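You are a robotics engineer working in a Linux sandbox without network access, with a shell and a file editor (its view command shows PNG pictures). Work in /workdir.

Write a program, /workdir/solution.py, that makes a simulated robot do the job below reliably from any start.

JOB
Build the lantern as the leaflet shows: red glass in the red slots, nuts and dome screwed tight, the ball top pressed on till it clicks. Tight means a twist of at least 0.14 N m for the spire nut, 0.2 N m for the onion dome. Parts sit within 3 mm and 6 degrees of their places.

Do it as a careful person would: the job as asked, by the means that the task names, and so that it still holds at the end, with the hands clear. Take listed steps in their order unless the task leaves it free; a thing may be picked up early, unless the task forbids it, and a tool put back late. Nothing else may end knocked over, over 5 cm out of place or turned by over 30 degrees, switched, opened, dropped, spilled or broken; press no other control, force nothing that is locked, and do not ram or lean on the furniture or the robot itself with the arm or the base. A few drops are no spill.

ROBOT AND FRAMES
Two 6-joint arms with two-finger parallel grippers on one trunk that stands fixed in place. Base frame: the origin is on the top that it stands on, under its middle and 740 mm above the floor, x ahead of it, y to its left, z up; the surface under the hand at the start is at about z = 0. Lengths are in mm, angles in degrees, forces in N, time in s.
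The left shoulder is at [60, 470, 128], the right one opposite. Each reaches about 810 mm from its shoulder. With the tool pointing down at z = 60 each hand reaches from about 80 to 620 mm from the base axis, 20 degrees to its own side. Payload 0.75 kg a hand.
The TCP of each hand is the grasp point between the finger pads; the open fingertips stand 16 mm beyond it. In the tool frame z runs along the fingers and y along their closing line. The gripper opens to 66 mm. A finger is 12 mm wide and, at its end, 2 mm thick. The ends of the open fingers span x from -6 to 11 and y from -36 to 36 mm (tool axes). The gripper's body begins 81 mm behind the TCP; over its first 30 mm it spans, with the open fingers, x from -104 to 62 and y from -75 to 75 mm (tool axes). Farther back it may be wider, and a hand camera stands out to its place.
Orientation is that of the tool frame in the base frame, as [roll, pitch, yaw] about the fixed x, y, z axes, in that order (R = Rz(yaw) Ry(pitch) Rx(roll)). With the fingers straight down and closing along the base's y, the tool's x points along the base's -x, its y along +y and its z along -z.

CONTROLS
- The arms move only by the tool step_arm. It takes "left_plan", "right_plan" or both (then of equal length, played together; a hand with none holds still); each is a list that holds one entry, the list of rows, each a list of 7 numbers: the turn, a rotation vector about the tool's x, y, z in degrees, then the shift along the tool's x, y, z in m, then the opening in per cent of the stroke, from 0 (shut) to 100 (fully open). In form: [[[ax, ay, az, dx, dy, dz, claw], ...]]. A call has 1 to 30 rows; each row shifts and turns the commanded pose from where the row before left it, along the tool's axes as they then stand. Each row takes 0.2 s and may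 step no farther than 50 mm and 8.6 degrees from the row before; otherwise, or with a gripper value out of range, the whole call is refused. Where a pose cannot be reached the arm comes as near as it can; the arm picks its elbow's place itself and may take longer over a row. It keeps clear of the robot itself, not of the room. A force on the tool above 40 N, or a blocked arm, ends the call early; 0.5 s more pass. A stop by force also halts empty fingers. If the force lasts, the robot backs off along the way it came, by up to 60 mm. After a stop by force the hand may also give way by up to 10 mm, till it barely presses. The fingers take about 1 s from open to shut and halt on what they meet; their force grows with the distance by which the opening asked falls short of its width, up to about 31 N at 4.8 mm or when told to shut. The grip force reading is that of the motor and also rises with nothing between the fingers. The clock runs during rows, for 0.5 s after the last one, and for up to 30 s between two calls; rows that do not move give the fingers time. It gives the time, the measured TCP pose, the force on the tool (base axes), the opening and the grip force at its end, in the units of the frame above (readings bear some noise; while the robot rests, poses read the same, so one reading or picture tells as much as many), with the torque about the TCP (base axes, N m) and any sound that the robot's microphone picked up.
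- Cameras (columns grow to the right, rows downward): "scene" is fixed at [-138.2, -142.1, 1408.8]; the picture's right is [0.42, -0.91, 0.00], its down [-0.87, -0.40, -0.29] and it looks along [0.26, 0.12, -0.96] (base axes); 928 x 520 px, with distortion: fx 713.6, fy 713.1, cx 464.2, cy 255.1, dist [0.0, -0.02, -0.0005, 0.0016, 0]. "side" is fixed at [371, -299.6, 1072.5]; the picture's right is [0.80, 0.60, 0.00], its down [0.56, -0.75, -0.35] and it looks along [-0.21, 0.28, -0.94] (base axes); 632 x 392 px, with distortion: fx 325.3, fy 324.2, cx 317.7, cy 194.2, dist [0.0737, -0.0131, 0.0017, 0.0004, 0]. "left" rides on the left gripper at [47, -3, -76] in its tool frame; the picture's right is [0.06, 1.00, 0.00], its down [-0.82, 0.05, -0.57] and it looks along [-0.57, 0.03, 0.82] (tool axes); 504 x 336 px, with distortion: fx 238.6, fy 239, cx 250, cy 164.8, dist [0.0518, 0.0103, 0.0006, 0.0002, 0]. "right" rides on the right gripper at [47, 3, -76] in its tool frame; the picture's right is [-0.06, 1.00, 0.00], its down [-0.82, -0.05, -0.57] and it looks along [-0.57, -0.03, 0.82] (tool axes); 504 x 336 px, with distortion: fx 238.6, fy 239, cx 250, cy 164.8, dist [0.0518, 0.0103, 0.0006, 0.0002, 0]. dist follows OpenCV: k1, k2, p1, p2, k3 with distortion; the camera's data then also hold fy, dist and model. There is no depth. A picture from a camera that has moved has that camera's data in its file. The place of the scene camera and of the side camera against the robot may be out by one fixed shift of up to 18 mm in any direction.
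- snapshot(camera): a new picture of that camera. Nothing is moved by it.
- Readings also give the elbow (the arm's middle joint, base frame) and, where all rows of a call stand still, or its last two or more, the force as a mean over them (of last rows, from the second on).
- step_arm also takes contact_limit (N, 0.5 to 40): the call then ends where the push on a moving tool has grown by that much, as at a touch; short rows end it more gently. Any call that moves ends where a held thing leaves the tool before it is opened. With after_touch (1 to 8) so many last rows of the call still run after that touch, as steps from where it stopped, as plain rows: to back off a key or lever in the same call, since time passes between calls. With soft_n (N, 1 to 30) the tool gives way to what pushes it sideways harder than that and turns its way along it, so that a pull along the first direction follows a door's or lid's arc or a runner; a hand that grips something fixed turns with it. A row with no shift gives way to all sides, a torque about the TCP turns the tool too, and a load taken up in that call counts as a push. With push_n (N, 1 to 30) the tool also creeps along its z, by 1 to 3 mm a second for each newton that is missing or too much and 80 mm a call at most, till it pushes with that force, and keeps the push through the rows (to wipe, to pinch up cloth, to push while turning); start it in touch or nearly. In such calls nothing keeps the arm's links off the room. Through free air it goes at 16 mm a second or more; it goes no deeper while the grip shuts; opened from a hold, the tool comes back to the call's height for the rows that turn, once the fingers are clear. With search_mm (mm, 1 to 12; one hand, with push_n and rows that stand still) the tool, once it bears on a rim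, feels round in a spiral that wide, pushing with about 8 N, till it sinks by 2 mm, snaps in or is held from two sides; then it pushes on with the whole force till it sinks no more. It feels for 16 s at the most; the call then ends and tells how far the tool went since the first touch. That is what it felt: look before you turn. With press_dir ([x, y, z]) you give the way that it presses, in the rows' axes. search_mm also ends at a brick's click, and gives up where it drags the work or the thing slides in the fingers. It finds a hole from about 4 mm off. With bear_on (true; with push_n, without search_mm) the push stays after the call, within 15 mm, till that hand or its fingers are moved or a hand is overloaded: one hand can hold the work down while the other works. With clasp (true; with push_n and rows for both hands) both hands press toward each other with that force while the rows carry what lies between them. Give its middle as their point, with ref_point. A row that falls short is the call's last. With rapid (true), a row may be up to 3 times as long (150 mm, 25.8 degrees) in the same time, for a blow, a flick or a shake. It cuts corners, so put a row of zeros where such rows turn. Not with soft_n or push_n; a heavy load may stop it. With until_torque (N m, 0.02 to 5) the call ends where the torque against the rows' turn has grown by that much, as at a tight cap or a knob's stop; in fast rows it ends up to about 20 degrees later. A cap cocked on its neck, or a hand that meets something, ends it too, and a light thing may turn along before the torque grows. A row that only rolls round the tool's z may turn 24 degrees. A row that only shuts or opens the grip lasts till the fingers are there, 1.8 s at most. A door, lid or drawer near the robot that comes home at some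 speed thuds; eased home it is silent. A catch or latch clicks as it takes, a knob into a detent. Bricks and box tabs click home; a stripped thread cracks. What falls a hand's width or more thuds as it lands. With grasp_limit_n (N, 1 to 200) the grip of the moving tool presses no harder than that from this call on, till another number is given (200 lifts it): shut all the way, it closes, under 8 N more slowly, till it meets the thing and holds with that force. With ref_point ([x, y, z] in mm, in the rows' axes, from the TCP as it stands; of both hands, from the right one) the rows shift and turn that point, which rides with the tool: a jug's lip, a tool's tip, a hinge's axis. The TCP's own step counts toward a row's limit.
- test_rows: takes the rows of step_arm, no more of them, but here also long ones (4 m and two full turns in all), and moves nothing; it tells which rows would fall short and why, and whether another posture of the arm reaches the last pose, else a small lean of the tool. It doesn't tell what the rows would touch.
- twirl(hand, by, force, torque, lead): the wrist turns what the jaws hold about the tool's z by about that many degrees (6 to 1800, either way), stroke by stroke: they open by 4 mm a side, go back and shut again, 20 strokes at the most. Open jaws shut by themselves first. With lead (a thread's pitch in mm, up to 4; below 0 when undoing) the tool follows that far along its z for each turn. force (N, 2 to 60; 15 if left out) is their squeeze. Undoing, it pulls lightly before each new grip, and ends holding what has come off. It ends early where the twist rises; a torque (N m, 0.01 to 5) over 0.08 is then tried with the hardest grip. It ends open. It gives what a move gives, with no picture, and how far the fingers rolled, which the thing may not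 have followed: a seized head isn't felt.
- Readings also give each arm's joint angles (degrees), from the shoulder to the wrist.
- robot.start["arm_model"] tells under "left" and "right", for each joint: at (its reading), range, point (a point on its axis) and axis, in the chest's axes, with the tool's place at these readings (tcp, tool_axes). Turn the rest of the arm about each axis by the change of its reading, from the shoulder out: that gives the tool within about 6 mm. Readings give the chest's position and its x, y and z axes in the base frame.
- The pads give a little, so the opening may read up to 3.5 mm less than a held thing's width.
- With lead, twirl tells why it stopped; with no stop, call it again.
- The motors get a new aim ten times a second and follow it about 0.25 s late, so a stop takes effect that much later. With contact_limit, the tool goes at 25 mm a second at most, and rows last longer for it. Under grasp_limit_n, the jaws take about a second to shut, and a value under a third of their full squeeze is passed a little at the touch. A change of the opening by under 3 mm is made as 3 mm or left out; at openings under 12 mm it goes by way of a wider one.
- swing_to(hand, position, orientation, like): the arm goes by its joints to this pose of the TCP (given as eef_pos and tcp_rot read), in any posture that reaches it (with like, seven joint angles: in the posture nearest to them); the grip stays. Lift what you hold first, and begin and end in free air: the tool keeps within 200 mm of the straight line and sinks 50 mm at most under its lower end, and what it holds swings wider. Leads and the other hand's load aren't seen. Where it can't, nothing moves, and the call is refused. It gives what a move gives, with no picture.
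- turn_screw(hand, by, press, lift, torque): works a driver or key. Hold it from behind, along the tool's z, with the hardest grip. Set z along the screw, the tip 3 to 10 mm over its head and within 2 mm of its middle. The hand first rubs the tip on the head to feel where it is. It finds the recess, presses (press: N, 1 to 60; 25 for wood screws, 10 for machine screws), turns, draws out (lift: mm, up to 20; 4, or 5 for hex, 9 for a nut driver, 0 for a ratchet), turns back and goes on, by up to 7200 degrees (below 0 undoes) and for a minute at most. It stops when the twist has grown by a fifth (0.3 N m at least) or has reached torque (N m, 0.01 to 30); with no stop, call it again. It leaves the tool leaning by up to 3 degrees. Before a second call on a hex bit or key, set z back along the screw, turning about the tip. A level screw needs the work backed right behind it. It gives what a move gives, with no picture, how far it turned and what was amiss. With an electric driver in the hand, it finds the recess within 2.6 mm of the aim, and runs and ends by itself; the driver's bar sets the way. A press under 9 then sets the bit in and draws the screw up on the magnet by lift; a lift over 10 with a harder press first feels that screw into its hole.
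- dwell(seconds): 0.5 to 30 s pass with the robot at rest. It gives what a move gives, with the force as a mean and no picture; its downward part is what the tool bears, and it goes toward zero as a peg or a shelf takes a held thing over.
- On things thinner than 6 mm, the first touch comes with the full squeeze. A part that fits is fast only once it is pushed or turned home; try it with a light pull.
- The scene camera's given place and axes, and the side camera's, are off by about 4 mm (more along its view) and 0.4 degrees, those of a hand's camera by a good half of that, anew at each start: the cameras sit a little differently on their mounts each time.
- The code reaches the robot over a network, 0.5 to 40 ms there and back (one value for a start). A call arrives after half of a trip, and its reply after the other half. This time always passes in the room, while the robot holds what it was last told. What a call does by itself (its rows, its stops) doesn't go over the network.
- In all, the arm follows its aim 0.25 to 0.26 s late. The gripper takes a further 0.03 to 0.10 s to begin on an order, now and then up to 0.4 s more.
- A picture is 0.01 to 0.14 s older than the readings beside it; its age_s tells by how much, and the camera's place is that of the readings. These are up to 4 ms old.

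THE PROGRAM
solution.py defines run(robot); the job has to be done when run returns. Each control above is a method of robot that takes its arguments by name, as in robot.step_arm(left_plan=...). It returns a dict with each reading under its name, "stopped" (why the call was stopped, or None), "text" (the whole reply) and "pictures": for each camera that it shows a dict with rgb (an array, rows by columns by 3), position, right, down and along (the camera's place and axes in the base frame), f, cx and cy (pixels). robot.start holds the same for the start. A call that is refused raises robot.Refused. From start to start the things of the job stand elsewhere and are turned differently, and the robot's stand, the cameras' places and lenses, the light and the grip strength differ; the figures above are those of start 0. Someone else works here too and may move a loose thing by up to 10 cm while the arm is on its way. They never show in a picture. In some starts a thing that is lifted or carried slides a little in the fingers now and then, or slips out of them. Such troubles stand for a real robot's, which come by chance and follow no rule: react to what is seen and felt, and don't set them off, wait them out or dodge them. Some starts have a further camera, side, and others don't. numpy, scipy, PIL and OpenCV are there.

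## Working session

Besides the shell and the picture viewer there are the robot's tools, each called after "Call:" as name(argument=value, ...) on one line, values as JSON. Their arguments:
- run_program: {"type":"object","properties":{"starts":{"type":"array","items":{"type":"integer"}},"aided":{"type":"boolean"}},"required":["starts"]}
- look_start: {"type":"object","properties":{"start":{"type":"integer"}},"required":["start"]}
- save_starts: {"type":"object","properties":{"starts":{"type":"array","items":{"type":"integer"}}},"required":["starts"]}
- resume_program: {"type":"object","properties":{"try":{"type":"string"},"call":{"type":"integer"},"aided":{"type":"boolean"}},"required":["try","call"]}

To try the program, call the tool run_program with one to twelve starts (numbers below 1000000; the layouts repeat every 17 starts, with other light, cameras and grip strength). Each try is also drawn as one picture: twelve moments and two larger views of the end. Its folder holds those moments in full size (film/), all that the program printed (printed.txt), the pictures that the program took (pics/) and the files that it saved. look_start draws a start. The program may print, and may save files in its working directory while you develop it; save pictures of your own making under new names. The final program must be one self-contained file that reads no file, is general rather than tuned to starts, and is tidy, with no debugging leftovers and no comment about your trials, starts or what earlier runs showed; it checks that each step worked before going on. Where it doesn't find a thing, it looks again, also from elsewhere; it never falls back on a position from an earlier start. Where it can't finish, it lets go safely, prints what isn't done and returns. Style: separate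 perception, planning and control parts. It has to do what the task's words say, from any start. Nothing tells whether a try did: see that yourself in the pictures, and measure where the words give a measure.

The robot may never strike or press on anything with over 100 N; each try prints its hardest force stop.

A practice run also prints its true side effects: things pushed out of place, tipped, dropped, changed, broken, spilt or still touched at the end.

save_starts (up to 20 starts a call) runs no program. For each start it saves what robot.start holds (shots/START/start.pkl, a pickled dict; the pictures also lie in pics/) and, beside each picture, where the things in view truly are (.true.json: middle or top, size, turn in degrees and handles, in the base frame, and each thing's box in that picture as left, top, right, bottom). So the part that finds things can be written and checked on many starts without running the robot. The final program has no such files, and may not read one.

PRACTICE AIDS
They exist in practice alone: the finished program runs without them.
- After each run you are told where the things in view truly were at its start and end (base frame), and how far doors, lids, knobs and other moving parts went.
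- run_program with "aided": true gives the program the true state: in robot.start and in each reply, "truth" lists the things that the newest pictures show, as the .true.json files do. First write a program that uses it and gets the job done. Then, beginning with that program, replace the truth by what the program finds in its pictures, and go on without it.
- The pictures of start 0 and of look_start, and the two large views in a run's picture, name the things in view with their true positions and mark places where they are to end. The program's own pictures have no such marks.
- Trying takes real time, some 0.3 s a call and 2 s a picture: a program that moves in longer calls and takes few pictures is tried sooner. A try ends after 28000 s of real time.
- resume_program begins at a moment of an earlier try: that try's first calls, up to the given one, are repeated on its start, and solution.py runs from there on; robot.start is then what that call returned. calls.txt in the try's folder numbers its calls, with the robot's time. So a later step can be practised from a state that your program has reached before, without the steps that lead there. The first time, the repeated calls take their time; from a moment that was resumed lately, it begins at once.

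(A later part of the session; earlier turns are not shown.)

```bash
cd /workdir; ls; ls runs 2>/dev/null | tail -15; cat dev/sum.sh; cat dev/seg.sh
```

```text
dev
pics
runs
shots
solution.py
src
start0
036_start65
036_start66
036_start67
037_start68
037_start69
037_start70
037_start71
037_start72
037_start73
037_start74
037_start75
037_start76
037_start77
037_start78
037_start79
#!/bin/bash
for d in /workdir/runs/$1_start*; do echo "== ${d##*/} $(grep -c rocked $d/trace.txt) rocks, $(grep 'PRINT' $d/trace.txt | tail -1 | cut -c1-90)"; grep "TROUBLE\|REPLY.*\(force\|thud\|crack\|blocked\|left the tool\)\|Stopped\|PRINT no arm" $d/trace.txt | sed 's/; the commanded pose.*//' | cut -c1-170 | head -${2:-8}; done
#!/bin/bash
# seg.sh RUN FROM TO [exclude]
awk -F'[][ ]' -v a=$2 -v b=$3 '$2>=a && $2<=b' /workdir/runs/$1/trace.txt | grep -v "${4:-\] fit\|review\|CHECKP}" | cut -c1-${5:-170}
```

```bash
cd /workdir; dev/sum.sh 037; tail -40 runs/037_start68/trace.txt | cut -c1-220
```

```text
== 037_start68 0 rocks, [883 1306s] PRINT Not fitted: roof, dome, ball, nut, nut, nut
[168 302s] TROUBLE the nut is not where it was put [215.  -50.    9.5] ['check_placed'] 
[669 918s] TROUBLE the nut is not where it was [ 294.59 -436.15    8.94] ['take', 'observe_loose'] 
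[882 1301s] PRINT Stopped: can't find: nut.
== 037_start69 2 rocks, [1171 1456s] PRINT The lantern is built.
== 037_start70 2 rocks, [1203 1598s] PRINT The lantern is built.
[105 226s] TROUBLE the socket is not where it was [394.47 -93.28  14.11] ['take', 'observe_loose'] 
[126 263s] REPLY step_arm stopped in row 5 (right hand): the held thing left the tool
[127 264s] TROUBLE the right arm was stopped on its way [372.91 -18.89 182.58] ['insert', 'bring', '_travel2', 'travel', 'follow'] 
[384 551s] TROUBLE the panel is not where it was put [231.59 -64.56  63.41] ['check_placed'] 
[850 1167s] REPLY step_arm heard: thud | stopped in row 6 (left hand): the held thing left the tool
[851 1168s] TROUBLE the left arm was stopped on its way [122.49 147.93 212.92] ['insert', 'bring', '_travel2', 'travel', 'follow'] 
== 037_start71 2 rocks, [1087 1407s] PRINT The lantern is built.
[417 584s] TROUBLE the panel is not where it was put [335.36 -59.49  63.75] ['check_placed'] 
== 037_start72 0 rocks, [1205 1595s] PRINT The lantern is built.
[482 628s] REPLY step_arm stopped in row 1 (right hand): the held thing left the tool
[483 629s] TROUBLE the right arm was stopped on its way [212.   -37.1  112.48] ['insert', 'bring', '_travel2', 'travel', 'follow'] 
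[712 994s] REPLY step_arm stopped in row 5 (right hand): the held thing left the tool
[713 995s] TROUBLE the right arm was stopped on its way [ 286.34 -283.76  190.77] ['insert', 'bring', '_travel2', 'travel', 'follow'] 
== 037_start73 4 rocks, [1162 1462s] PRINT The lantern is built.
[560 716s] REPLY step_arm stopped in row 4 (right hand): the held thing left the tool
[561 717s] TROUBLE the right arm was stopped on its way [419.79 -47.3   87.35] ['insert', 'bring', '_travel2', 'travel', 'follow'] 
[1005 1291s] REPLY step_arm stopped in row 3 (right hand): the held thing left the tool
[1006 1292s] TROUBLE the dome is not in the right hand [ 339.45 -436.94   67.01] ['take', 'check_width'] 
== 037_start74 2 rocks, [1123 1478s] PRINT The lantern is built.
== 037_start75 4 rocks, [1119 1407s] PRINT The lantern is built.
== 037_start76 4 rocks, [982 1240s] PRINT The lantern is built.
== 037_start77 0 rocks, [1096 1426s] PRINT The lantern is built.
[207 358s] REPLY step_arm stopped in row 4 (left hand): the held thing left the tool
[208 359s] TROUBLE the column is not in the left hand [201.66 197.26 104.63] ['take', 'check_width'] 
== 037_start78 0 rocks, [1082 1420s] PRINT The lantern is built.
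== 037_start79 2 rocks, [1107 1399s] PRINT The lantern is built.
[828 1209s] fit 826 roof match 0.87 n 247 cost 0.48 d [ 0.44  0.23  0.07 -0.02 -0.05  0.03]
[828 1209s] review roof [np.True_]
[828 1209s] review dome [np.True_]
[828 1209s] review ball [np.True_, np.True_]
[828 1209s] review nut []
[828 1209s] review nut [np.True_]
[828 1209s] patches [(0.98, (295.0), (-487.0))]
[832 1218s] identify [ 295.38 -486.62   10.  ] [('ball', (1.1), 0), ('nut', (1.03), 0), ('ball', (1.01), 1)]
[838 1232s] identify [ 295.38 -486.62   10.  ] [('ball', (1.14), 0), ('nut', (1.12), 0), ('ball', (1.07), 1)]
[872 1278s] fit 841 base match 0.63 n 310 cost 0.64 d [ 0.23 -0.55  0.21 -0.05  0.02 -0.06]
[872 1278s] fit 843 base match 0.59 n 343 cost 0.64 d [-0.21 -0.26 -0.03 -0.    0.01  0.11]
[872 1278s] fit 845 base match 0.63 n 288 cost 1.65 d [-0.13 -0.53  0.16 -0.01  0.03 -0.03]
[872 1278s] fit 853 base match 0.66 n 275 cost 7.53 d [-0.01  1.41 -0.38  0.03 -0.05  0.01]
[872 1278s] review base [np.True_, np.True_, np.True_, np.True_]
[872 1278s] fit 843 column rack match 0.86 n 102 cost 1.11 d [-0.22 -0.09 -0.31  0.02 -0.02  0.16]
[872 1278s] fit 845 column rack match 0.97 n 169 cost 2.58 d [ 0.34 -0.53 -0.14  0.   -0.01 -0.21]
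[872 1278s] fit 847 column rack match 0.82 n 89 cost 1.64 d [ 0.2   0.59 -0.06  0.07 -0.03  0.07]
[872 1278s] fit 855 column rack match 0.99 n 182 cost 1.56 d [-0.59  0.09  0.14  0.01  0.02 -0.05]
[872 1278s] review column rack [np.True_, np.True_, np.True_, np.True_]
[872 1278s] fit 843 panel rack match 0.79 n 249 cost 0.88 d [-0.13  0.19  0.08  0.01 -0.   -0.19]
[872 1278s] fit 845 panel rack match 0.77 n 450 cost 0.72 d [ 0.22  0.15  0.22  0.02 -0.01  0.07]
[872 1278s] fit 847 panel rack match 0.85 n 421 cost 1.22 d [-0.18 -0.49 -0.02 -0.    0.03  0.04]
[872 1278s] fit 849 panel rack match 0.85 n 253 cost 1.39 d [-0.32  0.3   0.18  0.03  0.02  0.03]
[872 1278s] review panel rack [np.True_, np.True_, np.True_, np.True_]
[872 1278s] fit 841 roof match 0.74 n 225 cost 0.49 d [-0.39 -0.09 -0.02  0.01 -0.02 -0.06]
[872 1278s] fit 843 roof match 0.75 n 215 cost 1.13 d [-0.53  0.09  0.04  0.01 -0.    0.07]
[872 1278s] fit 860 roof match 0.85 n 270 cost 0.73 d [ 0.23  0.26 -0.41  0.03 -0.01  0.04]
[872 1278s] fit 862 roof match 0.87 n 293 cost 0.53 d [ 0.19  0.04 -0.26  0.01  0.02 -0.06]
[872 1278s] review roof [np.True_, np.True_, np.True_, np.True_]
[872 1278s] review dome [np.True_, np.True_, np.True_, np.True_, np.True_, np.True_]
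[872 1278s] review ball [np.True_, np.True_, np.True_, np.True_, np.True_]
[872 1278s] review nut [np.True_, np.True_, np.True_, np.True_, np.True_, np.True_]
[872 1278s] review nut [np.True_, np.True_]
[872 1278s] patches [(0.97, (297.0), (-486.0))]
[876 1288s] identify [ 296.71 -485.75   10.  ] [('nut', (1.19), 0), ('ball', (1.16), 0), ('ball', (1.04), 1)]
[882 1301s] identify [ 296.71 -485.75   10.  ] [('ball', (1.19), 0), ('nut', (1.16), 0), ('ball', (1.05), 1)]
[882 1301s] PRINT Stopped: can't find: nut.
[883 1306s] PRINT Not fitted: roof, dome, ball, nut, nut, nut
[883 1306s] CHECKPOINT end call 883
[883 1306s] real 1654.15 cpu 209.86 MB 233
```

```bash
cd /workdir; wc -l src/*; cat src/z_job.py
```

```text
   255 src/a_geometry.py
   134 src/b_parts.py
   202 src/c_tracker.py
   265 src/d_world.py
   316 src/e_search.py
   481 src/f_planner.py
   217 src/g_control.py
   322 src/h_lookout.py
   287 src/i_handling.py
   130 src/j_fastening.py
   214 src/z_job.py
  2823 total

# ======================================================================================
# The job
# ======================================================================================

class Job:
    """The steps of the leaflet, and what to do when one of them goes wrong."""

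    TRIES = 12

    def __init__(self, robot):
        self.lookout = Lookout(robot)
        self.world = self.lookout.world
        self.handler = Handler(self.lookout)
        self.fastener = Fastener(self.handler)
        self.base, self.leaflet = self.world.add(BASE), self.world.add(LEAFLET)
        self.racks = [self.world.add(COLUMN_RACK), self.world.add(PANEL_RACK)]
        for rack, kind, yaw, entry, sigmas in zip(self.racks, (COLUMN, PANEL), (0, 60), (PEG, 10),
                                                  ((1, 1, 0.2, 0.5, 0.5, 0), (1, 0.5, 0.3, 2.5, 0.3, 0.2))):
            for k in range(6):
                part = self.world.add(kind)
                self.world.put(part, rack, rack_place(k, yaw), sigmas)
                part.place = Place(rack, part.rest, entry)
        for kind in (ROOF, SOCKET, CANDLE, DOME, BALL, NUT, NUT, NUT):
            self.world.add(kind)
        self.red_slots, self.red_panels = [], []

    def parts(self, kind):
        return [thing for thing in self.world.things if thing.kind is kind]

    def survey(self):
        """Calibrates the hands on the base, finds everything and tells the colours."""
        lookout, world = self.lookout, self.world
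        views, close = lookout.find_first(self.base, self.leaflet)
        world.far_wall, world.right_wall, world.left_edge = table_edges(world, views)
        self.red_slots = red_slots(world, close, self.base)
        lookout.find(lookout.discover(views + close))
        self.red_panels = red_panels(world, views + close, self.parts(PANEL))
        trace_survey(self)

    def steps(self):
        """The leaflet's steps: like parts, and the places that they go to."""
        base, (roof,), (dome,) = self.base, self.parts(ROOF), self.parts(DOME)
        rods = [Place(base, rod_place(k, PLATE_TOP), (SHORT_ROD if k % 2 else LONG_ROD) - PLATE_TOP) for k in range(6)]
        slots = [Place(base, slot_place(k), SLOT_TOP - PLATE_TOP, polar(12, 60 * k + 30)) for k in range(6)]
        return [
            (self.parts(SOCKET), [Place(base, planar(0, 0, 0, PLATE_TOP), 6)]),
            (self.parts(CANDLE), [Place(base, planar(0, 0, 0, PLATE_TOP + 12), 16)]),
            (self.parts(COLUMN), rods),
            (self.red_panels, [slots[k] for k in self.red_slots]),
            ([p for p in self.parts(PANEL) if p not in self.red_panels], [slots[k] for k in range(6) if k not in self.red_slots]),
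            ([roof], [Place(base, planar(0, 0, 0, COLUMN_TOP), LONG_ROD - COLUMN_TOP)]),
            (self.parts(NUT), [Place(base, rod_place(k, ROOF_TOP), LONG_ROD - ROOF_TOP, stop=5.2) for k in (0, 2, 4)]),
            ([dome], [Place(roof, planar(0, 0, 0, DOME_SEAT), NECK_TOP - DOME_SEAT, stop=2.3)]),
            (self.parts(BALL), [Place(dome, planar(0, 0, 0, SHOULDER), SPIKE_TOP - SHOULDER, stop=1.3)]),
        ]

    def build(self):
        steps = self.steps()
        nuts, rods = next(step for step in steps if step[0][0].kind is NUT)
        for parts, places in steps:
            if parts[0].kind is COLUMN:
                self.stand_up([nut for nut in nuts if np.linalg.norm(self.world.relative(nut, self.base)[:2, 3]) < 150], rods[0])
            if parts[0].kind is ROOF:
                self.stand_up(nuts, rods[0])
            self.fit_all(parts, places)

    def stand_up(self, nuts, goal):
        """Stands nuts up before the lantern takes the room for it; those that can't be reached yet have to wait."""
        for nut in nuts:
            try:
                self.work_on(nut, goal, [], lambda: not nut.lost and is_upright(self.world.pose(nut)))
            except NoRoute as failure:
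                print(failure)

    def fit_all(self, parts, places):
        """Fits like parts to like places, first those that are far from the nearer arm; the others serve as stations."""
        def distance(T, hand):
            return np.linalg.norm(T[:3, 3] - hand.kinematics.shoulder)

        near, far = sorted(self.world.hands.values(), key=lambda hand: sum(distance(self.world.pose(p), hand) for p in parts))
        free = sorted(places, key=lambda place: -distance(place.pose(self.world), near))
        while free:
            loose = sorted((part for part in parts if not part.fitted), key=lambda part: distance(self.world.pose(part), far))
            held = [part for part in loose if isinstance(part.parent, Hand)]
            for goal, part in itertools.product(free, held or loose):
                try:
                    self.work_on(part, goal, [place for place in free if place is not goal], lambda: part.fitted)
                except NoRoute as failure:
                    print(failure)
                    if part.place not in free:
                        continue
                    part.fitted = True
                free.remove(part.place)
                trace_done(self, part)
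                break
            else:
                raise DeadEnd(f"no {parts[0].kind.name} can be brought to its place")

    def plan(self, part, goal, others):
        move = plan_next(self.world, part, goal, others)
        if move is None:
            raise NoRoute(f"no arm can bring this {part.kind.name} to that place")
        trace("move", part.kind.name, move.hand.side, move.cost, "tilt", np.arctan2(np.hypot(*move.hold[:2, 2]), -move.hold[2, 2]) / RAD, "grip", move.grip.height, move.grip.width, move.grip.beyond, "direct", move.place is goal, (self.world.pose(move.place.host) @ move.seat)[:3, 3])
        return move

    def work_on(self, part, goal, others, done):
        """Moves a part on towards its goal till done() holds, recovering from what goes wrong.

        A move that fails twice with the part in the hand is undone, and another one is planned.
        """
        move, undo, source, troubles = None, None, part.place, []
        for _ in range(self.TRIES):
            try:
                if troubles:
                    self.recover(part, move, source, troubles[-1])
                if done():
                    return
                if part.place is not goal and (part.place or not isinstance(part.parent, Hand)):
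                    move, source, troubles = self.plan(part, goal, others), part.place, []
                    undo = plan_return(self.world, part, move)
                elif len(troubles) > 1 and undo and part.parent is move.hand:
                    move.hand.failed_grasps.append(self.world.pose(undo.place.host) @ undo.seat @ undo.hold)
                    move, undo = undo, None
                self.carry_out(part, move, goal)
                troubles = []
            except Failure as failure:
                print(f"Trouble: {failure}.")
                trace_trouble(self, part, failure)
                troubles.append(failure)
        raise DeadEnd(f"the {part.kind.name} can't be fitted")

    def carry_out(self, part, move, goal):
        """Does what is left to do of a move."""
        handler = self.handler
        arm = self.lookout.use(handler.arm_of(move.hand))
        if isinstance(move, Drag):
            handler.drag(arm, part, move)
            return
        if part.place is not move.place:
            if part.parent is not arm.hand:
                handler.take(arm, part, move)
            if move.place.holder:
                handler.offer(arm, part, move)
                return
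            handler.insert(arm, part, move)
            handler.note_placed(part, move)
            if not move.place.stop:
                handler.let_go(arm, part)
                handler.check_placed(arm, part)
        if move.place.stop:
            self.fastener.fasten(arm, part, move)
        part.fitted = move.place is goal

    def recover(self, part, move, source, failure):
        """Draws the hand back and finds out where things are; a part may have stayed on or fallen onto one of its places."""
        arm, foot = self.handler.arm_of(move.hand), self.world.pose(part)[:3, 3]
        missing = failure.thing if isinstance(failure, Missing) else None
        in_hand = isinstance(part.parent, Hand)
        held = in_hand and self.handler.holds(self.handler.arm_of(part.parent), part.grip)
        near = [place for place in (move.place, source)
                if place and place.host and np.hypot(*(place.pose(self.world)[:2, 3] - foot[:2])) < 25]
        if arm.opening == 0 and not (held and part.parent is arm.hand):
            arm.release(move.grip)
        arm.rise(max([HOVER] + [place.pose(self.world)[2, 3] + place.entry + 25 - foot[2] for place in near if held]))
        if not held and (in_hand or missing is part):
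            self.find_part(part, near)
        elif missing not in (None, part) and not self.lookout.confirm(missing):
            self.lookout.find([self.world.lose(missing)])
        elif missing is None and not held:
            self.lookout.look_round(foot)
        self.lookout.find()

    def find_part(self, part, places):
        """Looks for a part on some places, whose rack may have been moved, and then on the table."""
        world, lookout, last = self.world, self.lookout, self.world.pose(part)
        for place in places:
            world.lose(part)
            root = root_of(place.host)
            moved = root is not self.base and not lookout.confirm(root)
            views = None if moved else lookout.views_of(part.kind.shape, place.pose(world))
            world.put(part, place.host, lifted(place.rest, place.stop / 2), seat_play(part.kind))
            if moved:
                lookout.find([world.lose(root)])
            if lookout.confirm(part, views):
                part.place = None if is_astray(world, part, place) else place
                return
        world.put(part, None, last, np.zeros(6))
        lookout.find([world.lose(part)])

    def clear_hands(self):
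        """Sets down whatever is still held, and parks the arms."""
        for arm in self.lookout.arms:
            for part in self.world.children(arm.hand):
                self.handler.set_down(self.lookout.use(arm), part)
            if arm.opening == 0:
                arm.release(PANEL.grip)
                arm.rise(HOVER)
        for arm in self.lookout.arms:
            self.lookout.park(arm)

    def undone(self):
        return [thing.kind.name for thing in self.world.things if thing.kind.grip and not thing.fitted]


def run(robot):
    job = Job(robot)
    for stage in ((job.survey, job.build), (job.clear_hands,)):
        try:
            for step in stage:
                step()
        except (Failure, DeadEnd, robot.Refused) as failure:
            print(f"Stopped: {failure}.")
    print("Not fitted: " + ", ".join(job.undone()) if job.undone() else "The lantern is built.")
```

```bash
cd /workdir; cat src/h_lookout.py
```

```text
# ======================================================================================
# Skills: looking
# ======================================================================================

SCAN = [(70, 370, 270, 15, 0), (68, 320, 300, -10, 0), (62, 255, 265, -20, 0), (10, 220, 265, -15, 0),
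        (12, 330, 300, -8, 0), (12, 370, 270, 20, 0), (42, 380, 270, 10, 0), (60, 365, 255, 10, 150)]
LEAST_MATCH, LEAST_LIKENESS = 0.26, 1.08


def seat_play(kind):
    """By how much a part may be off its place while it sits there; a panel can lean in its slot."""
    return (1, 0.5, 1.5, 2.5, 0.5, 0.2) if kind is PANEL else (1, 1, 1.5, 0.7, 0.7, 0.5)


def strays(part):
    """Covariances for a panel that may have gone down beside its slot and turned there; none for other parts."""
    return [np.diag([2, 6, 0.5, 3, 1, yaw]) ** 2 for yaw in (2, 12) if part.kind is PANEL]


def is_astray(world, part, place):
    """Whether a part is a panel whose foot stands beside its slot."""
    return part.kind is PANEL and abs((inverse(place.pose(world)) @ world.pose(part))[1, 3]) > 2.7


class Lookout:
    """Finds things with the hand cameras and keeps the world up to date."""

    def __init__(self, robot):
        self.world = World(robot.start)
        self.arms = [Arm(robot, self.world, side) for side in ("left", "right")]
        for arm in self.arms:
            arm.resync()

    def park(self, arm):
        if np.abs(arm.hand.q - PARKED).max() > 12:
            arm.travel(arm.kinematics.forward(PARKED), still=0)

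    def use(self, arm):
        """Gets the other arm out of this one's way, unless that holds something."""
        for other in self.arms:
            if other is not arm and not self.world.children(other.hand):
                self.park(other)
        return arm

    def observe(self, view, thing, *spreads, mover=None):
        """Fits a thing to a view and tells how well it matches, or 0; where it does, the world is updated.

        The spreads are covariances of moves that it, or the mover that it stands on, may have made; the likelier ones first.
        """
        best, merit, moved = None, -np.inf, None
        lever = adjoint(self.world.relative(mover or thing, thing))
        for spread in spreads or [np.zeros((6, 6))]:
            fit = self.world.fit(view, thing, lever @ spread @ lever.T)
            if fit and fit.cost < 30 and fit.match - 0.004 * fit.cost > merit + 0.05 + 2 / fit.count:
                best, merit, moved = fit, fit.match - 0.004 * fit.cost, spread
        trace_fit(self.world, view, thing, best, [s is moved for s in spreads])
        if best is None or best.match < LEAST_MATCH:
            return 0.0
        self.world.loosen(mover or thing, moved)
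        self.world.absorb(view, thing, best)
        return best.match

    @staticmethod
    def go(arm, T):
        """Brings an empty hand to a pose; tells whether it got there."""
        try:
            arm.travel(T, FULL_OPENING)
        except Failure as failure:
            print(f"Trouble: {failure}.")
            return False
        return True

    def look_from(self, arm, T):
        """A list with the view from a tool pose, or an empty one where the arm doesn't get there."""
        return [arm.view()] if T is not None and self.go(arm, T) else []

    def scan(self, swing=0.0):
        """Pictures of the whole table from high above."""
        views = []
        for arm in self.arms:
            if self.world.children(arm.hand):
                continue
            self.use(arm)
            foot, inward = arm.kinematics.shoulder * (1, 1, 0), -np.sign(arm.kinematics.shoulder[1])
            for direction, radius, height, tilt, roll in SCAN:
                direction, roll = inward * (direction + swing), inward * (roll + swing)
                views += self.look_from(arm, pose(foot + polar(radius, direction, height)) @ pointing(direction, tilt, roll))
        return views

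    def eyes(self, views):
        return [self.world.pose(view.hand.camera, view)[:3, 3] for view in views]

    def close_views(self, point, distance, slants, without=(), radius=12.0):
        """Pictures from several sides of what is within a radius of a point."""
        views = []
        nearest = sorted(self.arms, key=lambda a: np.linalg.norm(a.kinematics.shoulder - point) + 80 * self.is_parked(a))
        arm = self.use(next(a for a in nearest if not self.world.children(a.hand)))
        space = Space(self.world, arm.hand, FULL_OPENING)
        for slant in slants:
            options = (viewpoint(space, point, distance * k, slant, self.eyes(views), without, radius=radius)
                       for k in (1, 1.3, 1.7, 2.2))
            views += self.look_from(arm, next((T for T in options if T is not None), None))
        return views

    def post_watcher(self, holder, point, sweep, unlike):
        """Brings the other arm to where it sees a point under the holder from the side; returns it, or None."""
        arm = next(arm for arm in self.arms if arm is not holder)
        space = Space(self.world, arm.hand, FULL_OPENING, sweep=sweep)
        for distance in (175, 215, 270, 340):
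            T = viewpoint(space, point, distance, 52, unlike, self.world.children(holder.hand))
            if T is not None and self.go(arm, T):
                return arm
        return None

    @staticmethod
    def is_parked(arm):
        return np.abs(arm.hand.q - PARKED).max() < 12

    def find_base(self, base, views):
        """Finds the base in single views, as the arms' errors are not known yet."""
        candidates = [(score, view, T) for view in views
                      for score, T in Survey(self.world, [view], TABLE_AREA, 5).candidates(BASE, BASE.shape, 2)]
        rough, fits = np.diag([5, 5, 8, 2, 2, 3]) ** 2, []
        for score, view, T in sorted(candidates, key=lambda c: -c[0])[:12]:
            self.world.put(base, None, T, np.zeros(6))
            fit = locate(view.picture, BASE.shape, self.world.relative(base, view.hand.camera, view), rough,
                         self.world.in_view(view, [base]))
            trace("base candidate", score, T[:2, 3], fit and fit.match, fit and fit.count)
            if fit and fit.match > LEAST_MATCH:
                fits.append((fit.match * min(fit.count, 500) ** 0.3, view, T, fit))
        base.lost = True
        if fits:
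            _, view, T, fit = max(fits, key=lambda f: f[0])
            self.world.put(base, None, T, level_spread(T, 25, 5, lean=0.05))
            self.world.absorb(view, base, fit)
        return not base.lost

    def find_surroundings(self, leaflet, views):
        """Notes the leaflet and the walls, which the arms have to keep clear of."""
        leaflet.lost = True
        score, T = Survey(self.world, views, TABLE_AREA, 5).candidates(LEAFLET, LEAFLET.shape)[0]
        trace("leaflet", score, T[:2, 3], heading(T[:, 0]))
        if score > 0.3:
            self.world.put(leaflet, None, T, np.zeros(6))

    def calibrate(self, arm, base):
        """Learns a hand's errors from pictures of the base at many angles."""
        self.use(arm)
        views, way = [], 1 if arm.hand.q[5] < 0 else -1
        for roll, distance, slant in ((0, 260, 15), (-55, 220, 35), (-110, 230, 10), (-160, 220, 30),
                                      (-30, 200, 45), (50, 230, 5), (110, 210, 40), (160, 230, 15)):
            centre = carry(self.world.pose(base), (0, 0, 45))
            space = Space(self.world, arm.hand, FULL_OPENING)
            T = viewpoint(space, centre, distance, slant, self.eyes(views), [base], way * roll)
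            views += [view for view in self.look_from(arm, T) if self.observe(view, base)]
        return views

    def find_first(self, base, leaflet):
        """Finds the base and calibrates both hands on it; returns the views from above and those of the base."""
        for swing in (0, 8, -8):
            base.lost = True
            views = self.scan(swing)
            if self.find_base(base, views):
                self.find_surroundings(leaflet, views)
                close = [self.calibrate(arm, base) for arm in self.arms[::-1]]
                if min(map(len, close)) >= 4:
                    close = sum(close, [])
                    self.resolve_sixth_turn(base, close[::3])
                    self.find_surroundings(leaflet, views + close)
                    return views, close
        raise DeadEnd("can't make out the base")

    def resolve_sixth_turn(self, thing, views):
        gain = sixth_turn_gain(self.world, views, thing)
        trace("sixth turn gain", thing.kind.name, gain)
        if gain > 0:
            T = self.world.pose(thing) @ turn(2, 60)
            self.world.put(thing, None, T, level_spread(T, 2, 1, lean=0.05))
            for view in views:
                self.observe(view, thing)

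    def settle_on(self, thing, T, views):
        """Puts a found thing into the world and fits it to the views that show it best; without a match it stays lost."""
        big, shape = is_big(thing.kind.shape), self.world.assembly(thing)
        known = thing.rest[:2, 3].any() and self.world.children(thing)
        if known:
            change = heading(T[:, 0]) - heading(thing.rest[:, 0])
            T = T @ turn(2, wrap(change, 60 if thing.kind is BASE else 180) - change)
        self.world.put(thing, None, T, level_spread(T, 4 if big else 2, 2 if big else 10))
        shown = [view for view in views if overlap(self.world, view, shape, T, [thing, *self.world.children(thing)])]
        shown.sort(key=lambda view: np.linalg.norm(self.world.relative(thing, view.hand.camera, view)[:3, 3]))
        seen = [view for view in shown[:4] if self.observe(view, thing)]
        thing.lost = not seen
        if seen and thing.kind.period == 120 and not known:
            self.resolve_sixth_turn(thing, seen)

    def discover_big(self, things, views, area):
        """Finds lost big things, the plainest first, so that no two are taken for one."""
        things = list(things)
        while things:
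            survey = Survey(self.world, views, area, 4)
            score, T, thing = max(((*survey.candidates(t.kind, t.kind.shape)[0], t) for t in things), key=lambda c: c[0])
            trace("big", thing.kind.name, score, T[:2, 3])
            if score > 0.55:
                self.settle_on(thing, T, views)
            things.remove(thing)

    def identify(self, point, things, views):
        """Which of some lost small things the views show near a point, if any; it is put into the world.

        Where two guesses are nearly as good, more views decide.
        """
        kinds = {SOCKET, CANDLE, NUT, DOME, BALL, *(thing.kind for thing in things)}
        guesses = guesses_near(self.world, views, point, kinds)
        if len(guesses) > 1 and LEAST_LIKENESS < guesses[0][0] < guesses[1][0] + 0.12:
            views = views + self.close_views(point, 165, (52, 52, 5), radius=25)
            guesses = guesses_near(self.world, views, point, kinds)
        score, T, kind = guesses[0] if guesses else (0, None, None)
        thing = next((thing for thing in things if thing.kind is kind), None)
        if not thing or score < LEAST_LIKENESS:
            return None
        self.world.put(thing, None, T, level_spread(T, 1, 4))
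        for view in views:
            self.observe(view, thing)
        return thing

    def discover_small(self, things, views, area):
        """Looks closely at the patches that may be lost small things; returns those at which none was found."""
        patches, empty = [patch for patch in Survey(self.world, views, area, 2.5).patches() if patch[0] > 0.25], []
        trace("patches", [(round(float(s), 2), *p[:2].round()) for s, p in patches])
        while patches and any(thing.lost for thing in things):
            here = min(self.arms, key=self.is_parked).tool[:3, 3]
            patches.sort(key=lambda patch: np.linalg.norm(patch[1] - here) if patch[0] > 0.8 else 2000 / patch[0])
            _, point = patches.pop(0)
            close = self.close_views(point, 165, (20, 42))
            if not close or not self.identify(point, [thing for thing in things if thing.lost], close):
                empty.append(point)
        return empty

    def discover_long(self, thing, views, area):
        """Looks closely at what may be a lost long part, however it lies or leans."""
        world, kind, last_seen = self.world, thing.kind, thing.rest
        nearby = on_the_table(world, last_seen[:2, 3] + [(-110,), (110,)])
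        guesses = Hunt(world, views, kind, nearby).candidates()[:1] + Hunt(world, views, kind, area).candidates()[:2]
        for score, T in guesses:
            trace("hunt", kind.name, score, carry(T, kind.shape.centre), T[:3, 2])
            if score < 0.04 * np.prod(np.sort(kind.shape.high - kind.shape.low)[1:]):
                continue
            middle = carry(T, kind.shape.centre)
            close = self.close_views(middle, 200, (5, 35, 35), radius=45)
            for score, T in Hunt(world, close, kind, (middle[:2] - 70, middle[:2] + 70)).candidates()[:1]:
                world.put(thing, None, T, (1.5, 1.5, 1.5, 2, 2, 3 * (kind is PANEL)))
                match = np.median([self.observe(view, thing) for view in close])
                shares = [overlap(world, view, kind.shape, world.pose(thing), [thing]) for view in close]
                trace_hunt(world, thing, score, match, shares)
                if match > 0.37 and min((share for share in shares if share is not None), default=1) > 0.45:
                    flat = laid_flat(kind, world.pose(thing))
                    if flat is not None:
                        world.put(thing, None, flat, level_spread(flat, 1, 1))
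                    return
                world.lose(thing)
                thing.rest = last_seen

    def lost(self):
        return [thing for thing in self.world.things if thing.lost and thing.kind is not LEAFLET]

    def review(self, views):
        """Checks the things on the table in new views; one that isn't where they should show it is lost."""
        for thing in self.world.present():
            if thing.parent is not None or thing.kind is LEAFLET:
                continue
            T = self.world.pose(thing)
            if is_big(thing.kind.shape):
                moves = [level_spread(T, shift, yaw, 0, 0) for shift, yaw in ((0.3, 0.2), (5, 3))]
                shown = itertools.islice((view for view in views if self.world.shows(view, thing)), 4)
                signs = [self.observe(view, thing, *moves) > 0 for view in shown]
            else:
                shares = [overlap(self.world, view, thing.kind.shape, T, [thing]) for view in views]
                signs = [share > 0.3 for share in shares if share is not None]
            trace("review", thing.kind.name, signs)
            if len(signs) > 1 and not any(signs) and thing.kind is not BASE:
                self.world.lose(thing)

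    def discover(self, views, area=TABLE_AREA):
        """Finds what it can of the lost things in some views; returns spots that are worth another look."""
        area = on_the_table(self.world, area)
        self.review(views)
        self.discover_big([thing for thing in self.lost() if is_big(thing.kind.shape)], views, area)
        for thing in self.lost():
            if thing.kind.is_long:
                self.discover_long(thing, views, area)
        small = [thing for thing in self.lost() if not is_big(thing.kind.shape) and not thing.kind.is_long]
        return self.discover_small(small, views, area) if small else []

    def look_round(self, point):
        views = self.close_views(point * (1, 1, 0), 300, (10, 25, 25), radius=70)
        self.discover(views, (point[:2] - 300, point[:2] + 300))

    def find(self, places=()):
        """Finds all lost things: round the places where they were last seen, else anywhere on the table."""
        last_seen, others = list(places), []
        for swing in (8, -8, 0):
            for point in (last_seen + others)[:3]:
                if self.lost():
                    self.look_round(point)
            if not self.lost():
                return
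            others = self.discover(self.scan(swing))
        if self.lost():
            raise DeadEnd("can't find: " + ", ".join(thing.kind.name for thing in self.lost()))

    def views_of(self, shape, T, without=()):
        return self.close_views(carry(T, shape.centre), 150 + shape.radius, (20, 35), without, min(shape.radius, 40))

    def confirm(self, thing, views=None):
        """Whether pictures from nearby, these or new ones, show a thing where it is believed to be."""
        T = self.world.pose(thing)
        views = self.views_of(thing.kind.shape, T, [thing, *self.world.children(thing)]) if views is None else views
        for view in views if strays(thing) else ():
            self.observe(view, thing, np.zeros((6, 6)), *strays(thing))
        return np.mean([self.observe(view, thing, level_spread(T, 1, 1)) for view in views] or 0) > 0.45
```

```bash
cd /workdir; cat src/e_search.py
```

```text
# ======================================================================================
# Perception: searching the table, and telling colours and holes
# ======================================================================================

TABLE_AREA = np.array([(-20.0, -560.0), (780.0, 550.0)])


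def is_big(shape):
    return shape.radius > 80


def resting_poses(kind):
    """The ways in which a thing can rest on the table: its pose over the origin, and the yaws that differ."""
    step = np.clip(400 / kind.shape.radius, 2, 15)
    yaws = np.arange(-20, 21, 2) if kind is LEAFLET else np.arange(0, kind.period or 1, step)
    poses = [(np.eye(4), yaws)]
    if kind.lying:
        lying = pose((0, 0, kind.lying)) @ turn(1, kind.tipped) @ turn(2, 90 * (kind is PANEL)) @ pose(-kind.shape.centre)
        poses.append((lying, np.arange(0, 360, 15)))
    return poses


class Survey:
    """Maps of where some views show something other than the table and the things known on it."""

    def __init__(self, world, views, area, cell):
        self.cell, self.layers = cell, {}
        self.grid = np.dstack(np.meshgrid(*[np.arange(low, high, cell) for low, high in np.transpose(area)]))
        self.sources = []
        for view in views:
            picture = view.picture
            pixels = np.dstack(np.meshgrid(np.arange(1, picture.width, 3), np.arange(1, picture.height, 3)))
            hidden = covered(world.in_view(view), picture.rays(pixels), 2000, -2).reshape(pixels.shape[:2])
            hidden = cv2.resize(hidden.astype(np.float32), (picture.width, picture.height)) > 0.2
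            seen = ~hidden & ~picture.robot
            self.sources.append((picture, inverse(world.pose(view.hand.camera, view)),
                                 (255 * np.dstack([(1 - picture.table) * seen, seen])).astype(np.uint8)))

    def layer(self, z):
        """How occupied the cells look at this height, and how surely some view shows each of them free."""
        if z not in self.layers:
            points = np.c_[self.grid.reshape(-1, 2), np.full(self.grid[..., 0].size, z)]
            total, free = np.zeros(self.grid.shape, np.float32), np.zeros(self.grid.shape[:2], np.float32)
            for picture, back, evidence in self.sources:
                local = carry(back, points)
                pixels = np.where(local[:, 2:] > 30, np.clip(picture.project(local), -9, 2000), -9)
                found = sample(evidence, pixels.reshape(self.grid.shape)) / np.float32(255)
                total += found
                free = np.maximum(free, found[..., 1] - found[..., 0])
            self.layers[z] = total[..., 0] / np.maximum(total[..., 1], 1) * (1 - free / 2), np.where(total[..., 1] < 0.5, 0.6, free)
        return self.layers[z]

    def search(self, shape, rest, yaws):
        """For each cell, the best score of the shape resting there, and the yaw that gives it."""
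        cloud = carry(rest, shape.cloud)
        slack = 7 if is_big(shape) else 3
        half = int((np.linalg.norm(cloud[:, :2], axis=1).max() + slack + 9) / self.cell) + 1
        flat = np.dstack(np.meshgrid(*[np.arange(-half, half + 1) * self.cell] * 2))
        heights = [3.0] if is_big(shape) else [float(round(share * cloud[:, 2].max())) for share in (0.1, 0.35, 0.6, 0.85)]
        sections = [shape.contains(carry(inverse(rest), np.c_[flat.reshape(-1, 2), np.full(flat[..., 0].size, z)]))
                    .reshape(flat.shape[:2]).astype(np.float32) for z in heights]
        gap = cv2.distanceTransform((sum(sections) == 0).astype(np.uint8), cv2.DIST_L2, 5) * self.cell
        ring = ((gap > slack) & (gap < slack + 8)).astype(np.float32)
        weights = np.sqrt([section.sum() for section in sections])

        def response(image, template, yaw):
            turned = cv2.warpAffine(template, cv2.getRotationMatrix2D((half, half), -float(yaw), 1), template.shape)
            return cv2.filter2D(image.astype(np.float32), -1, turned / turned.sum(), borderType=cv2.BORDER_CONSTANT)

        scores = np.array([sum(w * response(self.layer(z)[0], section, yaw) for z, section, w in zip(heights, sections, weights) if w)
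                           * response(self.layer(heights[0])[1], ring, yaw) for yaw in yaws]) / weights.sum()
        return scores.max(axis=0), yaws[scores.argmax(axis=0)]

    def candidates(self, kind, shape, count=1, around=None):
        """The best places for a thing, as pairs of score and pose, for each way of resting."""
        found = []
        for rest, yaws in resting_poses(kind):
            scores, best_yaws = self.search(shape, rest, yaws)
            if around is not None:
                scores *= np.linalg.norm(self.grid - around[:2], axis=2) < 25
            for _ in range(count):
                cell = np.unravel_index(scores.argmax(), scores.shape)
                found.append((scores[cell], planar(*self.grid[cell], best_yaws[cell]) @ rest))
                scores[np.linalg.norm(self.grid - self.grid[cell], axis=2) < 0.8 * shape.radius + 10] = 0
        return sorted(found, key=lambda pair: -pair[0])

    def patches(self):
        """The middles of the small occupied patches, each with a score for how well it stands alone."""
        occupied, free = self.layer(8.0)
        mask = cv2.morphologyEx((occupied > 0.5).astype(np.uint8), cv2.MORPH_OPEN, np.ones((3, 3)))
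        count, labels = cv2.connectedComponents(mask)
        found = []
        for patch in (labels == k for k in range(1, count)):
            size = patch.sum() * self.cell ** 2
            if 70 < size < 9000:
                gap = cv2.distanceTransform((~patch).astype(np.uint8), cv2.DIST_L2, 5) * self.cell
                alone = np.where(mask, 0, free)[(gap > 3) & (gap < 12)].mean()
                found.append((occupied[patch].mean() * alone * min(size / 150, 1), np.r_[self.grid[patch].mean(axis=0), 10]))
        return found


class Hunt:
    """A search for a long part that may lie or lean anyhow, by what some views show beside the known things.

    The part counts as a ribbon along its axis: a panel's is flat, a column's faces the camera.
    A guess is a row of its middle, its axis and its direction across.
    """

    INSIDE = np.array(list(itertools.product(np.linspace(-0.9, 0.9, 7), (-0.7, 0, 0.7))))
    SIDES = np.array([[(u, side) for u in np.linspace(-0.9, 0.9, 7)] for side in (-1, 1)])
    ENDS = np.array([[(end, v) for v in (-0.7, 0, 0.7)] for end in (-1, 1)])

    def __init__(self, world, views, kind, area):
        self.kind, self.area, self.rng = kind, np.array(area), np.random.default_rng(0)
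        self.half = np.array([kind.shape.centre[2], kind.shape.high[0] if kind is PANEL else 6.5])
        self.survey, self.sources = Survey(world, views, area, 4), []
        self.solids = world.solids()
        table = on_the_table(world, TABLE_AREA)
        for view, (picture, back, evidence) in zip(views, self.survey.sources):
            eye = inverse(back)[:3, 3]
            rays = picture.rays(np.dstack(np.meshgrid(np.arange(picture.width), np.arange(picture.height)))) @ back[:3, :3]
            ground = eye[:2] + rays[:, :2] * eye[2] / np.maximum(-rays[:, 2:], 1e-3)
            on_table = np.all((ground > table[0]) & (ground < table[1]), axis=1).reshape(evidence.shape[:2])
            stuff = ((2.0 * evidence[..., 0] - evidence[..., 1]) * on_table / 255).astype(np.float32)
            self.sources.append((picture, back, eye, stuff, self.new_edges(picture, world.in_view(view))))

    @staticmethod
    def new_edges(picture, known):
        """The picture's edge map without the edges of the known shapes, for several blurs."""
        mask = np.zeros((picture.height, picture.width), np.float32)
        for k, (shape, T) in enumerate(known):
            x, y = Outline(picture, shape, T, known[:k] + known[k + 1:], 2.0).pixels.round().astype(int).T
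            mask[y, x] = 1
        edges = picture.edge_map()[..., :2] * (1 - cv2.dilate(mask, np.ones((5, 5))))[..., None]
        return {blur: cv2.GaussianBlur(edges, (0, 0), blur) * np.float32(np.hypot(1, blur)) for blur in (1.0, 2.0, 4.0)}

    def is_inside(self, guesses):
        """Which of the guesses have their axis run through a known solid."""
        points = (guesses[:, :1] + np.linspace(-0.8, 0.8, 5)[:, None] * self.half[0] * guesses[:, 1:2]).reshape(-1, 3)
        return within(self.solids, points).reshape(len(guesses), -1).sum(axis=1) > 1

    def scores(self, guesses, blur):
        """The area, in mm^2, of unexplained stuff less that of bare table under each guess, and a bonus for its edges."""
        total = np.zeros(len(guesses))
        for picture, back, eye, stuff, edges in self.sources:
            sight = unit(guesses[:, 0] - eye)
            spans = guesses[:, 1:] * self.half[:, None]
            if self.kind is COLUMN:
                spans[:, 1] = self.half[1] * unit(np.cross(guesses[:, 1], sight))

            def pixels(points):
                local = carry(back, guesses[:, :1] + points.reshape(-1, 2) @ spans).reshape(-1, 3)
                return np.clip(picture.project(local), -9, 2000).reshape(len(guesses), -1, 2)

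            area = 4 * np.abs(np.sum(np.cross(spans[:, 0], spans[:, 1]) * sight, axis=1))
            total += area * sample(stuff, pixels(self.INSIDE)).mean(axis=1)
            for lines, span in ((self.SIDES, spans[:, 0]), (self.ENDS, spans[:, 1])):
                at = pixels(lines)
                found = sample(edges[blur], at).reshape(len(guesses), 2, -1, 2).mean(axis=2)
                tx, ty = np.moveaxis(unit(np.diff(at.reshape(len(guesses), 2, -1, 2)[:, :, [0, -1]], axis=2)[:, :, 0]), 2, 0)
                support = found[..., 0] * (ty * ty - tx * tx) - found[..., 1] * 2 * tx * ty
                total += 10 * np.linalg.norm(np.cross(span, sight), axis=1) * (support - 0.15).sum(axis=1)
        return np.where(self.is_inside(guesses), np.minimum(total, 0), total)

    def rested(self, guesses):
        """The guesses with true axes, raised out of the table."""
        axes = unit(guesses[:, 1])
        across = unit(np.cross(np.cross(axes, guesses[:, 2]), axes))
        drop = np.abs(np.c_[axes[:, 2], across[:, 2] if self.kind is PANEL else np.hypot(*axes[:, :2].T)]) @ self.half
        return np.stack([np.c_[guesses[:, 0, :2], np.maximum(guesses[:, 0, 2], drop + 1.2)], axes, across], axis=1)

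    def first_guesses(self, count):
        """Guesses through the cells that look occupied; half of them lie nearly flat."""
        heights, cells = np.array([3.0, 15, 30, 55, 80]), self.survey.grid.reshape(-1, 2)
        weights = np.concatenate([self.survey.layer(z)[0].ravel() for z in heights]).astype(float) ** 3 + 1e-3
        layer, cell = np.divmod(self.rng.choice(len(weights), count, p=weights / weights.sum()), len(cells))
        directions = self.rng.standard_normal((count, 2, 3))
        directions[::2, :, 2] *= 0.15
        guesses = self.rested(np.concatenate([np.c_[cells[cell], heights[layer]][:, None], directions], axis=1))
        guesses[:, 0] += np.einsum("ij,ijk->ik", self.rng.uniform(-1, 1, (count, 2)) * self.half, guesses[:, 1:])
        return self.rested(guesses)

    def candidates(self):
        """Pairs of score and pose, the best first. Each of the better guesses is bred on by itself."""
        if not self.sources:
            return []
        guesses = self.first_guesses(20000)
        guesses = guesses[np.argsort(-self.scores(guesses, 4.0))[:96]]
        for step, blur, keep in ((9, 4.0, 96), (7, 4.0, 64), (6, 4.0, 48), (4, 2.0, 32), (3, 2.0, 32), (3, 2.0, 24),
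                                 (2, 2.0, 16), (2, 1.0, 16), (1.4, 1.0, 12), (1, 1.0, 12), (0.7, 1.0, 12), (0.5, 1.0, 12)):
            brood = np.repeat(guesses[:keep, None], 4000 // keep, axis=1)
            brood[:, 1:] += step * self.rng.standard_normal(brood[:, 1:].shape) / np.r_[1.5, self.half][:, None]
            brood = self.rested(brood.reshape(-1, 3, 3))
            scores = self.scores(brood, blur).reshape(keep, -1)
            order = np.argsort(-scores.max(axis=1))
            guesses = brood.reshape(keep, -1, 3, 3)[order, scores.argmax(axis=1)[order]]
        found = []
        for score, (middle, axis, across) in zip(np.sort(-scores.max(axis=1)), guesses):
            across = across if self.kind is PANEL else unit(np.cross(np.cross(axis, (0, 1e-6, 1)), axis))
            axis = axis if axis[2] > 0 else -axis
            T = pose(middle - self.half[0] * axis, np.array([across, np.cross(axis, across), axis]).T)
            if all(np.linalg.norm(middle - other[1]) > 6 or abs(axis @ other[2][:3, 2]) < 0.98 for other in found):
                found.append((-score / len(self.sources), middle, T))
        return [(score, T) for score, _, T in found]


def laid_flat(kind, T):
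    """The pose of a long part that lies flat on the table, if T is near to one; else None."""
    spans = itertools.product((-22, 22) if kind is PANEL else (0,), (0,), (0, kind.shape.high[2]))
    if carry(T, list(spans))[:, 2].max() > kind.lying + 5:
        return None
    x, y, _ = carry(T, kind.shape.centre)
    return planar(x, y, heading(T[:, 2])) @ resting_poses(kind)[1][0]


def table_edges(world, views):
    """How far the table top reaches ahead and to the right, where walls may stand, and to the left."""
    survey = Survey(world, views, ((150, -760), (860, 700)), 4)
    xs, ys = survey.grid[0, :, 0], survey.grid[:, 0, 1]
    free = survey.layer(0.0)[1] > 0.8
    along = xs[free[(ys > -500) & (ys < -250)].mean(axis=0) > 0.3]
    across = ys[free[:, (xs > 250) & (xs < 600)].mean(axis=1) > 0.3]
    return along.max(initial=world.far_wall), across.min(initial=world.right_wall), across.max(initial=world.left_edge)


def on_the_table(world, area):
    return np.clip(area, (TABLE_AREA[0, 0], world.right_wall + 15), (world.far_wall - 15, world.left_edge - 15))


def overlap(world, view, shape, T, without=()):
    """How well a shape's silhouette at T agrees with what isn't table in a view, from 0 to 1; None if it's hidden."""
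    picture, local = view.picture, inverse(world.pose(view.hand.camera, view)) @ T
    points = carry(local, shape.cloud)
    pixels = picture.project(points[points[:, 2] > 30])
    pixels = pixels[picture.inside(pixels)]
    if len(pixels) < 0.4 * len(points):
        return None
    halo = 8 * picture.focal[0] / np.linalg.norm(carry(local, shape.centre))
    step = max(1.0, np.ptp(pixels, axis=0).max() / 110)
    window = np.dstack(np.meshgrid(*[np.arange(low - halo, high + halo, step)
                                     for low, high in zip(pixels.min(axis=0), pixels.max(axis=0))]))
    rays, size = picture.rays(window), window.shape[:2]
    body = covered([(shape, local)], rays, 2000).reshape(size)
    seen = picture.inside(window, 0) & ~covered(world.in_view(view, without), rays, 2000, -2).reshape(size)
    if np.sum(body & seen) < 0.4 * body.sum() + 10:
        return None
    near = cv2.distanceTransform((~body).astype(np.uint8), cv2.DIST_L2, 5) * step < halo
    best = 0.0
    for shift in itertools.product((-1.2, 0, 1.2), repeat=2):
        stuff = (1 - sample(picture.table, window + np.multiply(shift, step))) * seen
        best = max(best, np.sum(stuff * body) / (np.sum(body & seen) + np.sum(stuff * (near & ~body))))
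    return best


def likeness(world, views, kind, T):
    """How well a thing, fitted near T, explains the views: its overlap plus the match of its edges; and its pose."""
    trial, scores = world.copy(), []
    thing = trial.add(kind)
    trial.put(thing, None, T, level_spread(T, 2, 10))
    for view in views:
        fit = trial.fit(view, thing)
        if fit:
            trial.absorb(view, thing, fit)
        share = overlap(trial, view, kind.shape, trial.pose(thing), [thing])
        scores += [] if share is None else [share + (fit.match if fit else 0)]
    return np.mean(scores or 0), trial.pose(thing)


def guesses_near(world, views, point, kinds):
    """What the views may show near a point, as triples of likeness, pose and kind, the best first."""
    guesses, survey = [], Survey(world, views, (point[:2] - 85, point[:2] + 85), 1.0)
    for kind in kinds:
        poses = [T for _, T in survey.candidates(kind, kind.shape, around=point)]
        poses += [T @ end_for_end(kind) for T in poses if kind is CANDLE and not is_upright(T)]
        guesses += [(*likeness(world, views, kind, T), kind) for T in poses
                    if any((overlap(world, view, kind.shape, T) or 0) > 0.5 for view in views)]
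    trace("identify", point, [(k.name, round(s, 2), round(T[2, 2])) for s, T, k in sorted(guesses, key=lambda o: -o[0])[:3]])
    return sorted(guesses, key=lambda guess: -guess[0])


def redness(world, views, thing, points):
    """The mean redness of those points of a thing that the views show."""
    values = [np.zeros(1)]
    for view in views:
        local = carry(world.relative(thing, view.hand.camera, view), points)
        pixels = view.picture.project(local)
        seen = (local[:, 2] > 30) & view.picture.inside(pixels) & ~covered(world.in_view(view, [thing]), local, 0.98)
        values.append(sample(view.picture.colours()[1], np.clip(pixels, -9, 2000)[None])[0][seen])
    return np.concatenate(values).mean()


def red_slots(world, views, base):
    """The three red slots: those of odd or those of even number."""
    walls = list(itertools.product(np.arange(-15, 16, 5), (-3, 3), (6, 10)))
    even, odd = [redness(world, views, base, np.vstack([carry(slot_place(k), walls) for k in range(first, 6, 2)]))
                 for first in (0, 1)]
    trace("slots", even, odd)
    return [0, 2, 4] if even > odd else [1, 3, 5]


def red_panels(world, views, panels):
    """The three reddest panels."""
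    face = list(itertools.product(np.arange(-10, 11, 5), (0,), np.arange(30, 76, 5)))
    trace("panels", np.array([redness(world, views, panel, face) for panel in panels]))
    return sorted(panels, key=lambda panel: -redness(world, views, panel, face))[:3]


def sixth_turn_gain(world, views, thing):
    """How much better the base or the roof matches the views when it is turned by a sixth of a turn."""
    gain, tight = 0.0, np.diag([0.5, 0.5, 0.5, 0.2, 0.2, 0.3]) ** 2
    for view in views:
        T, others = world.relative(thing, view.hand.camera, view), world.in_view(view, [thing])
        fits = [refine(view.picture, thing.kind.shape, T @ turn(2, angle), tight, others, np.zeros(6)) for angle in (0, 60)]
        gain += fits[1].match - fits[0].match if all(fits) else 0
    return gain
```

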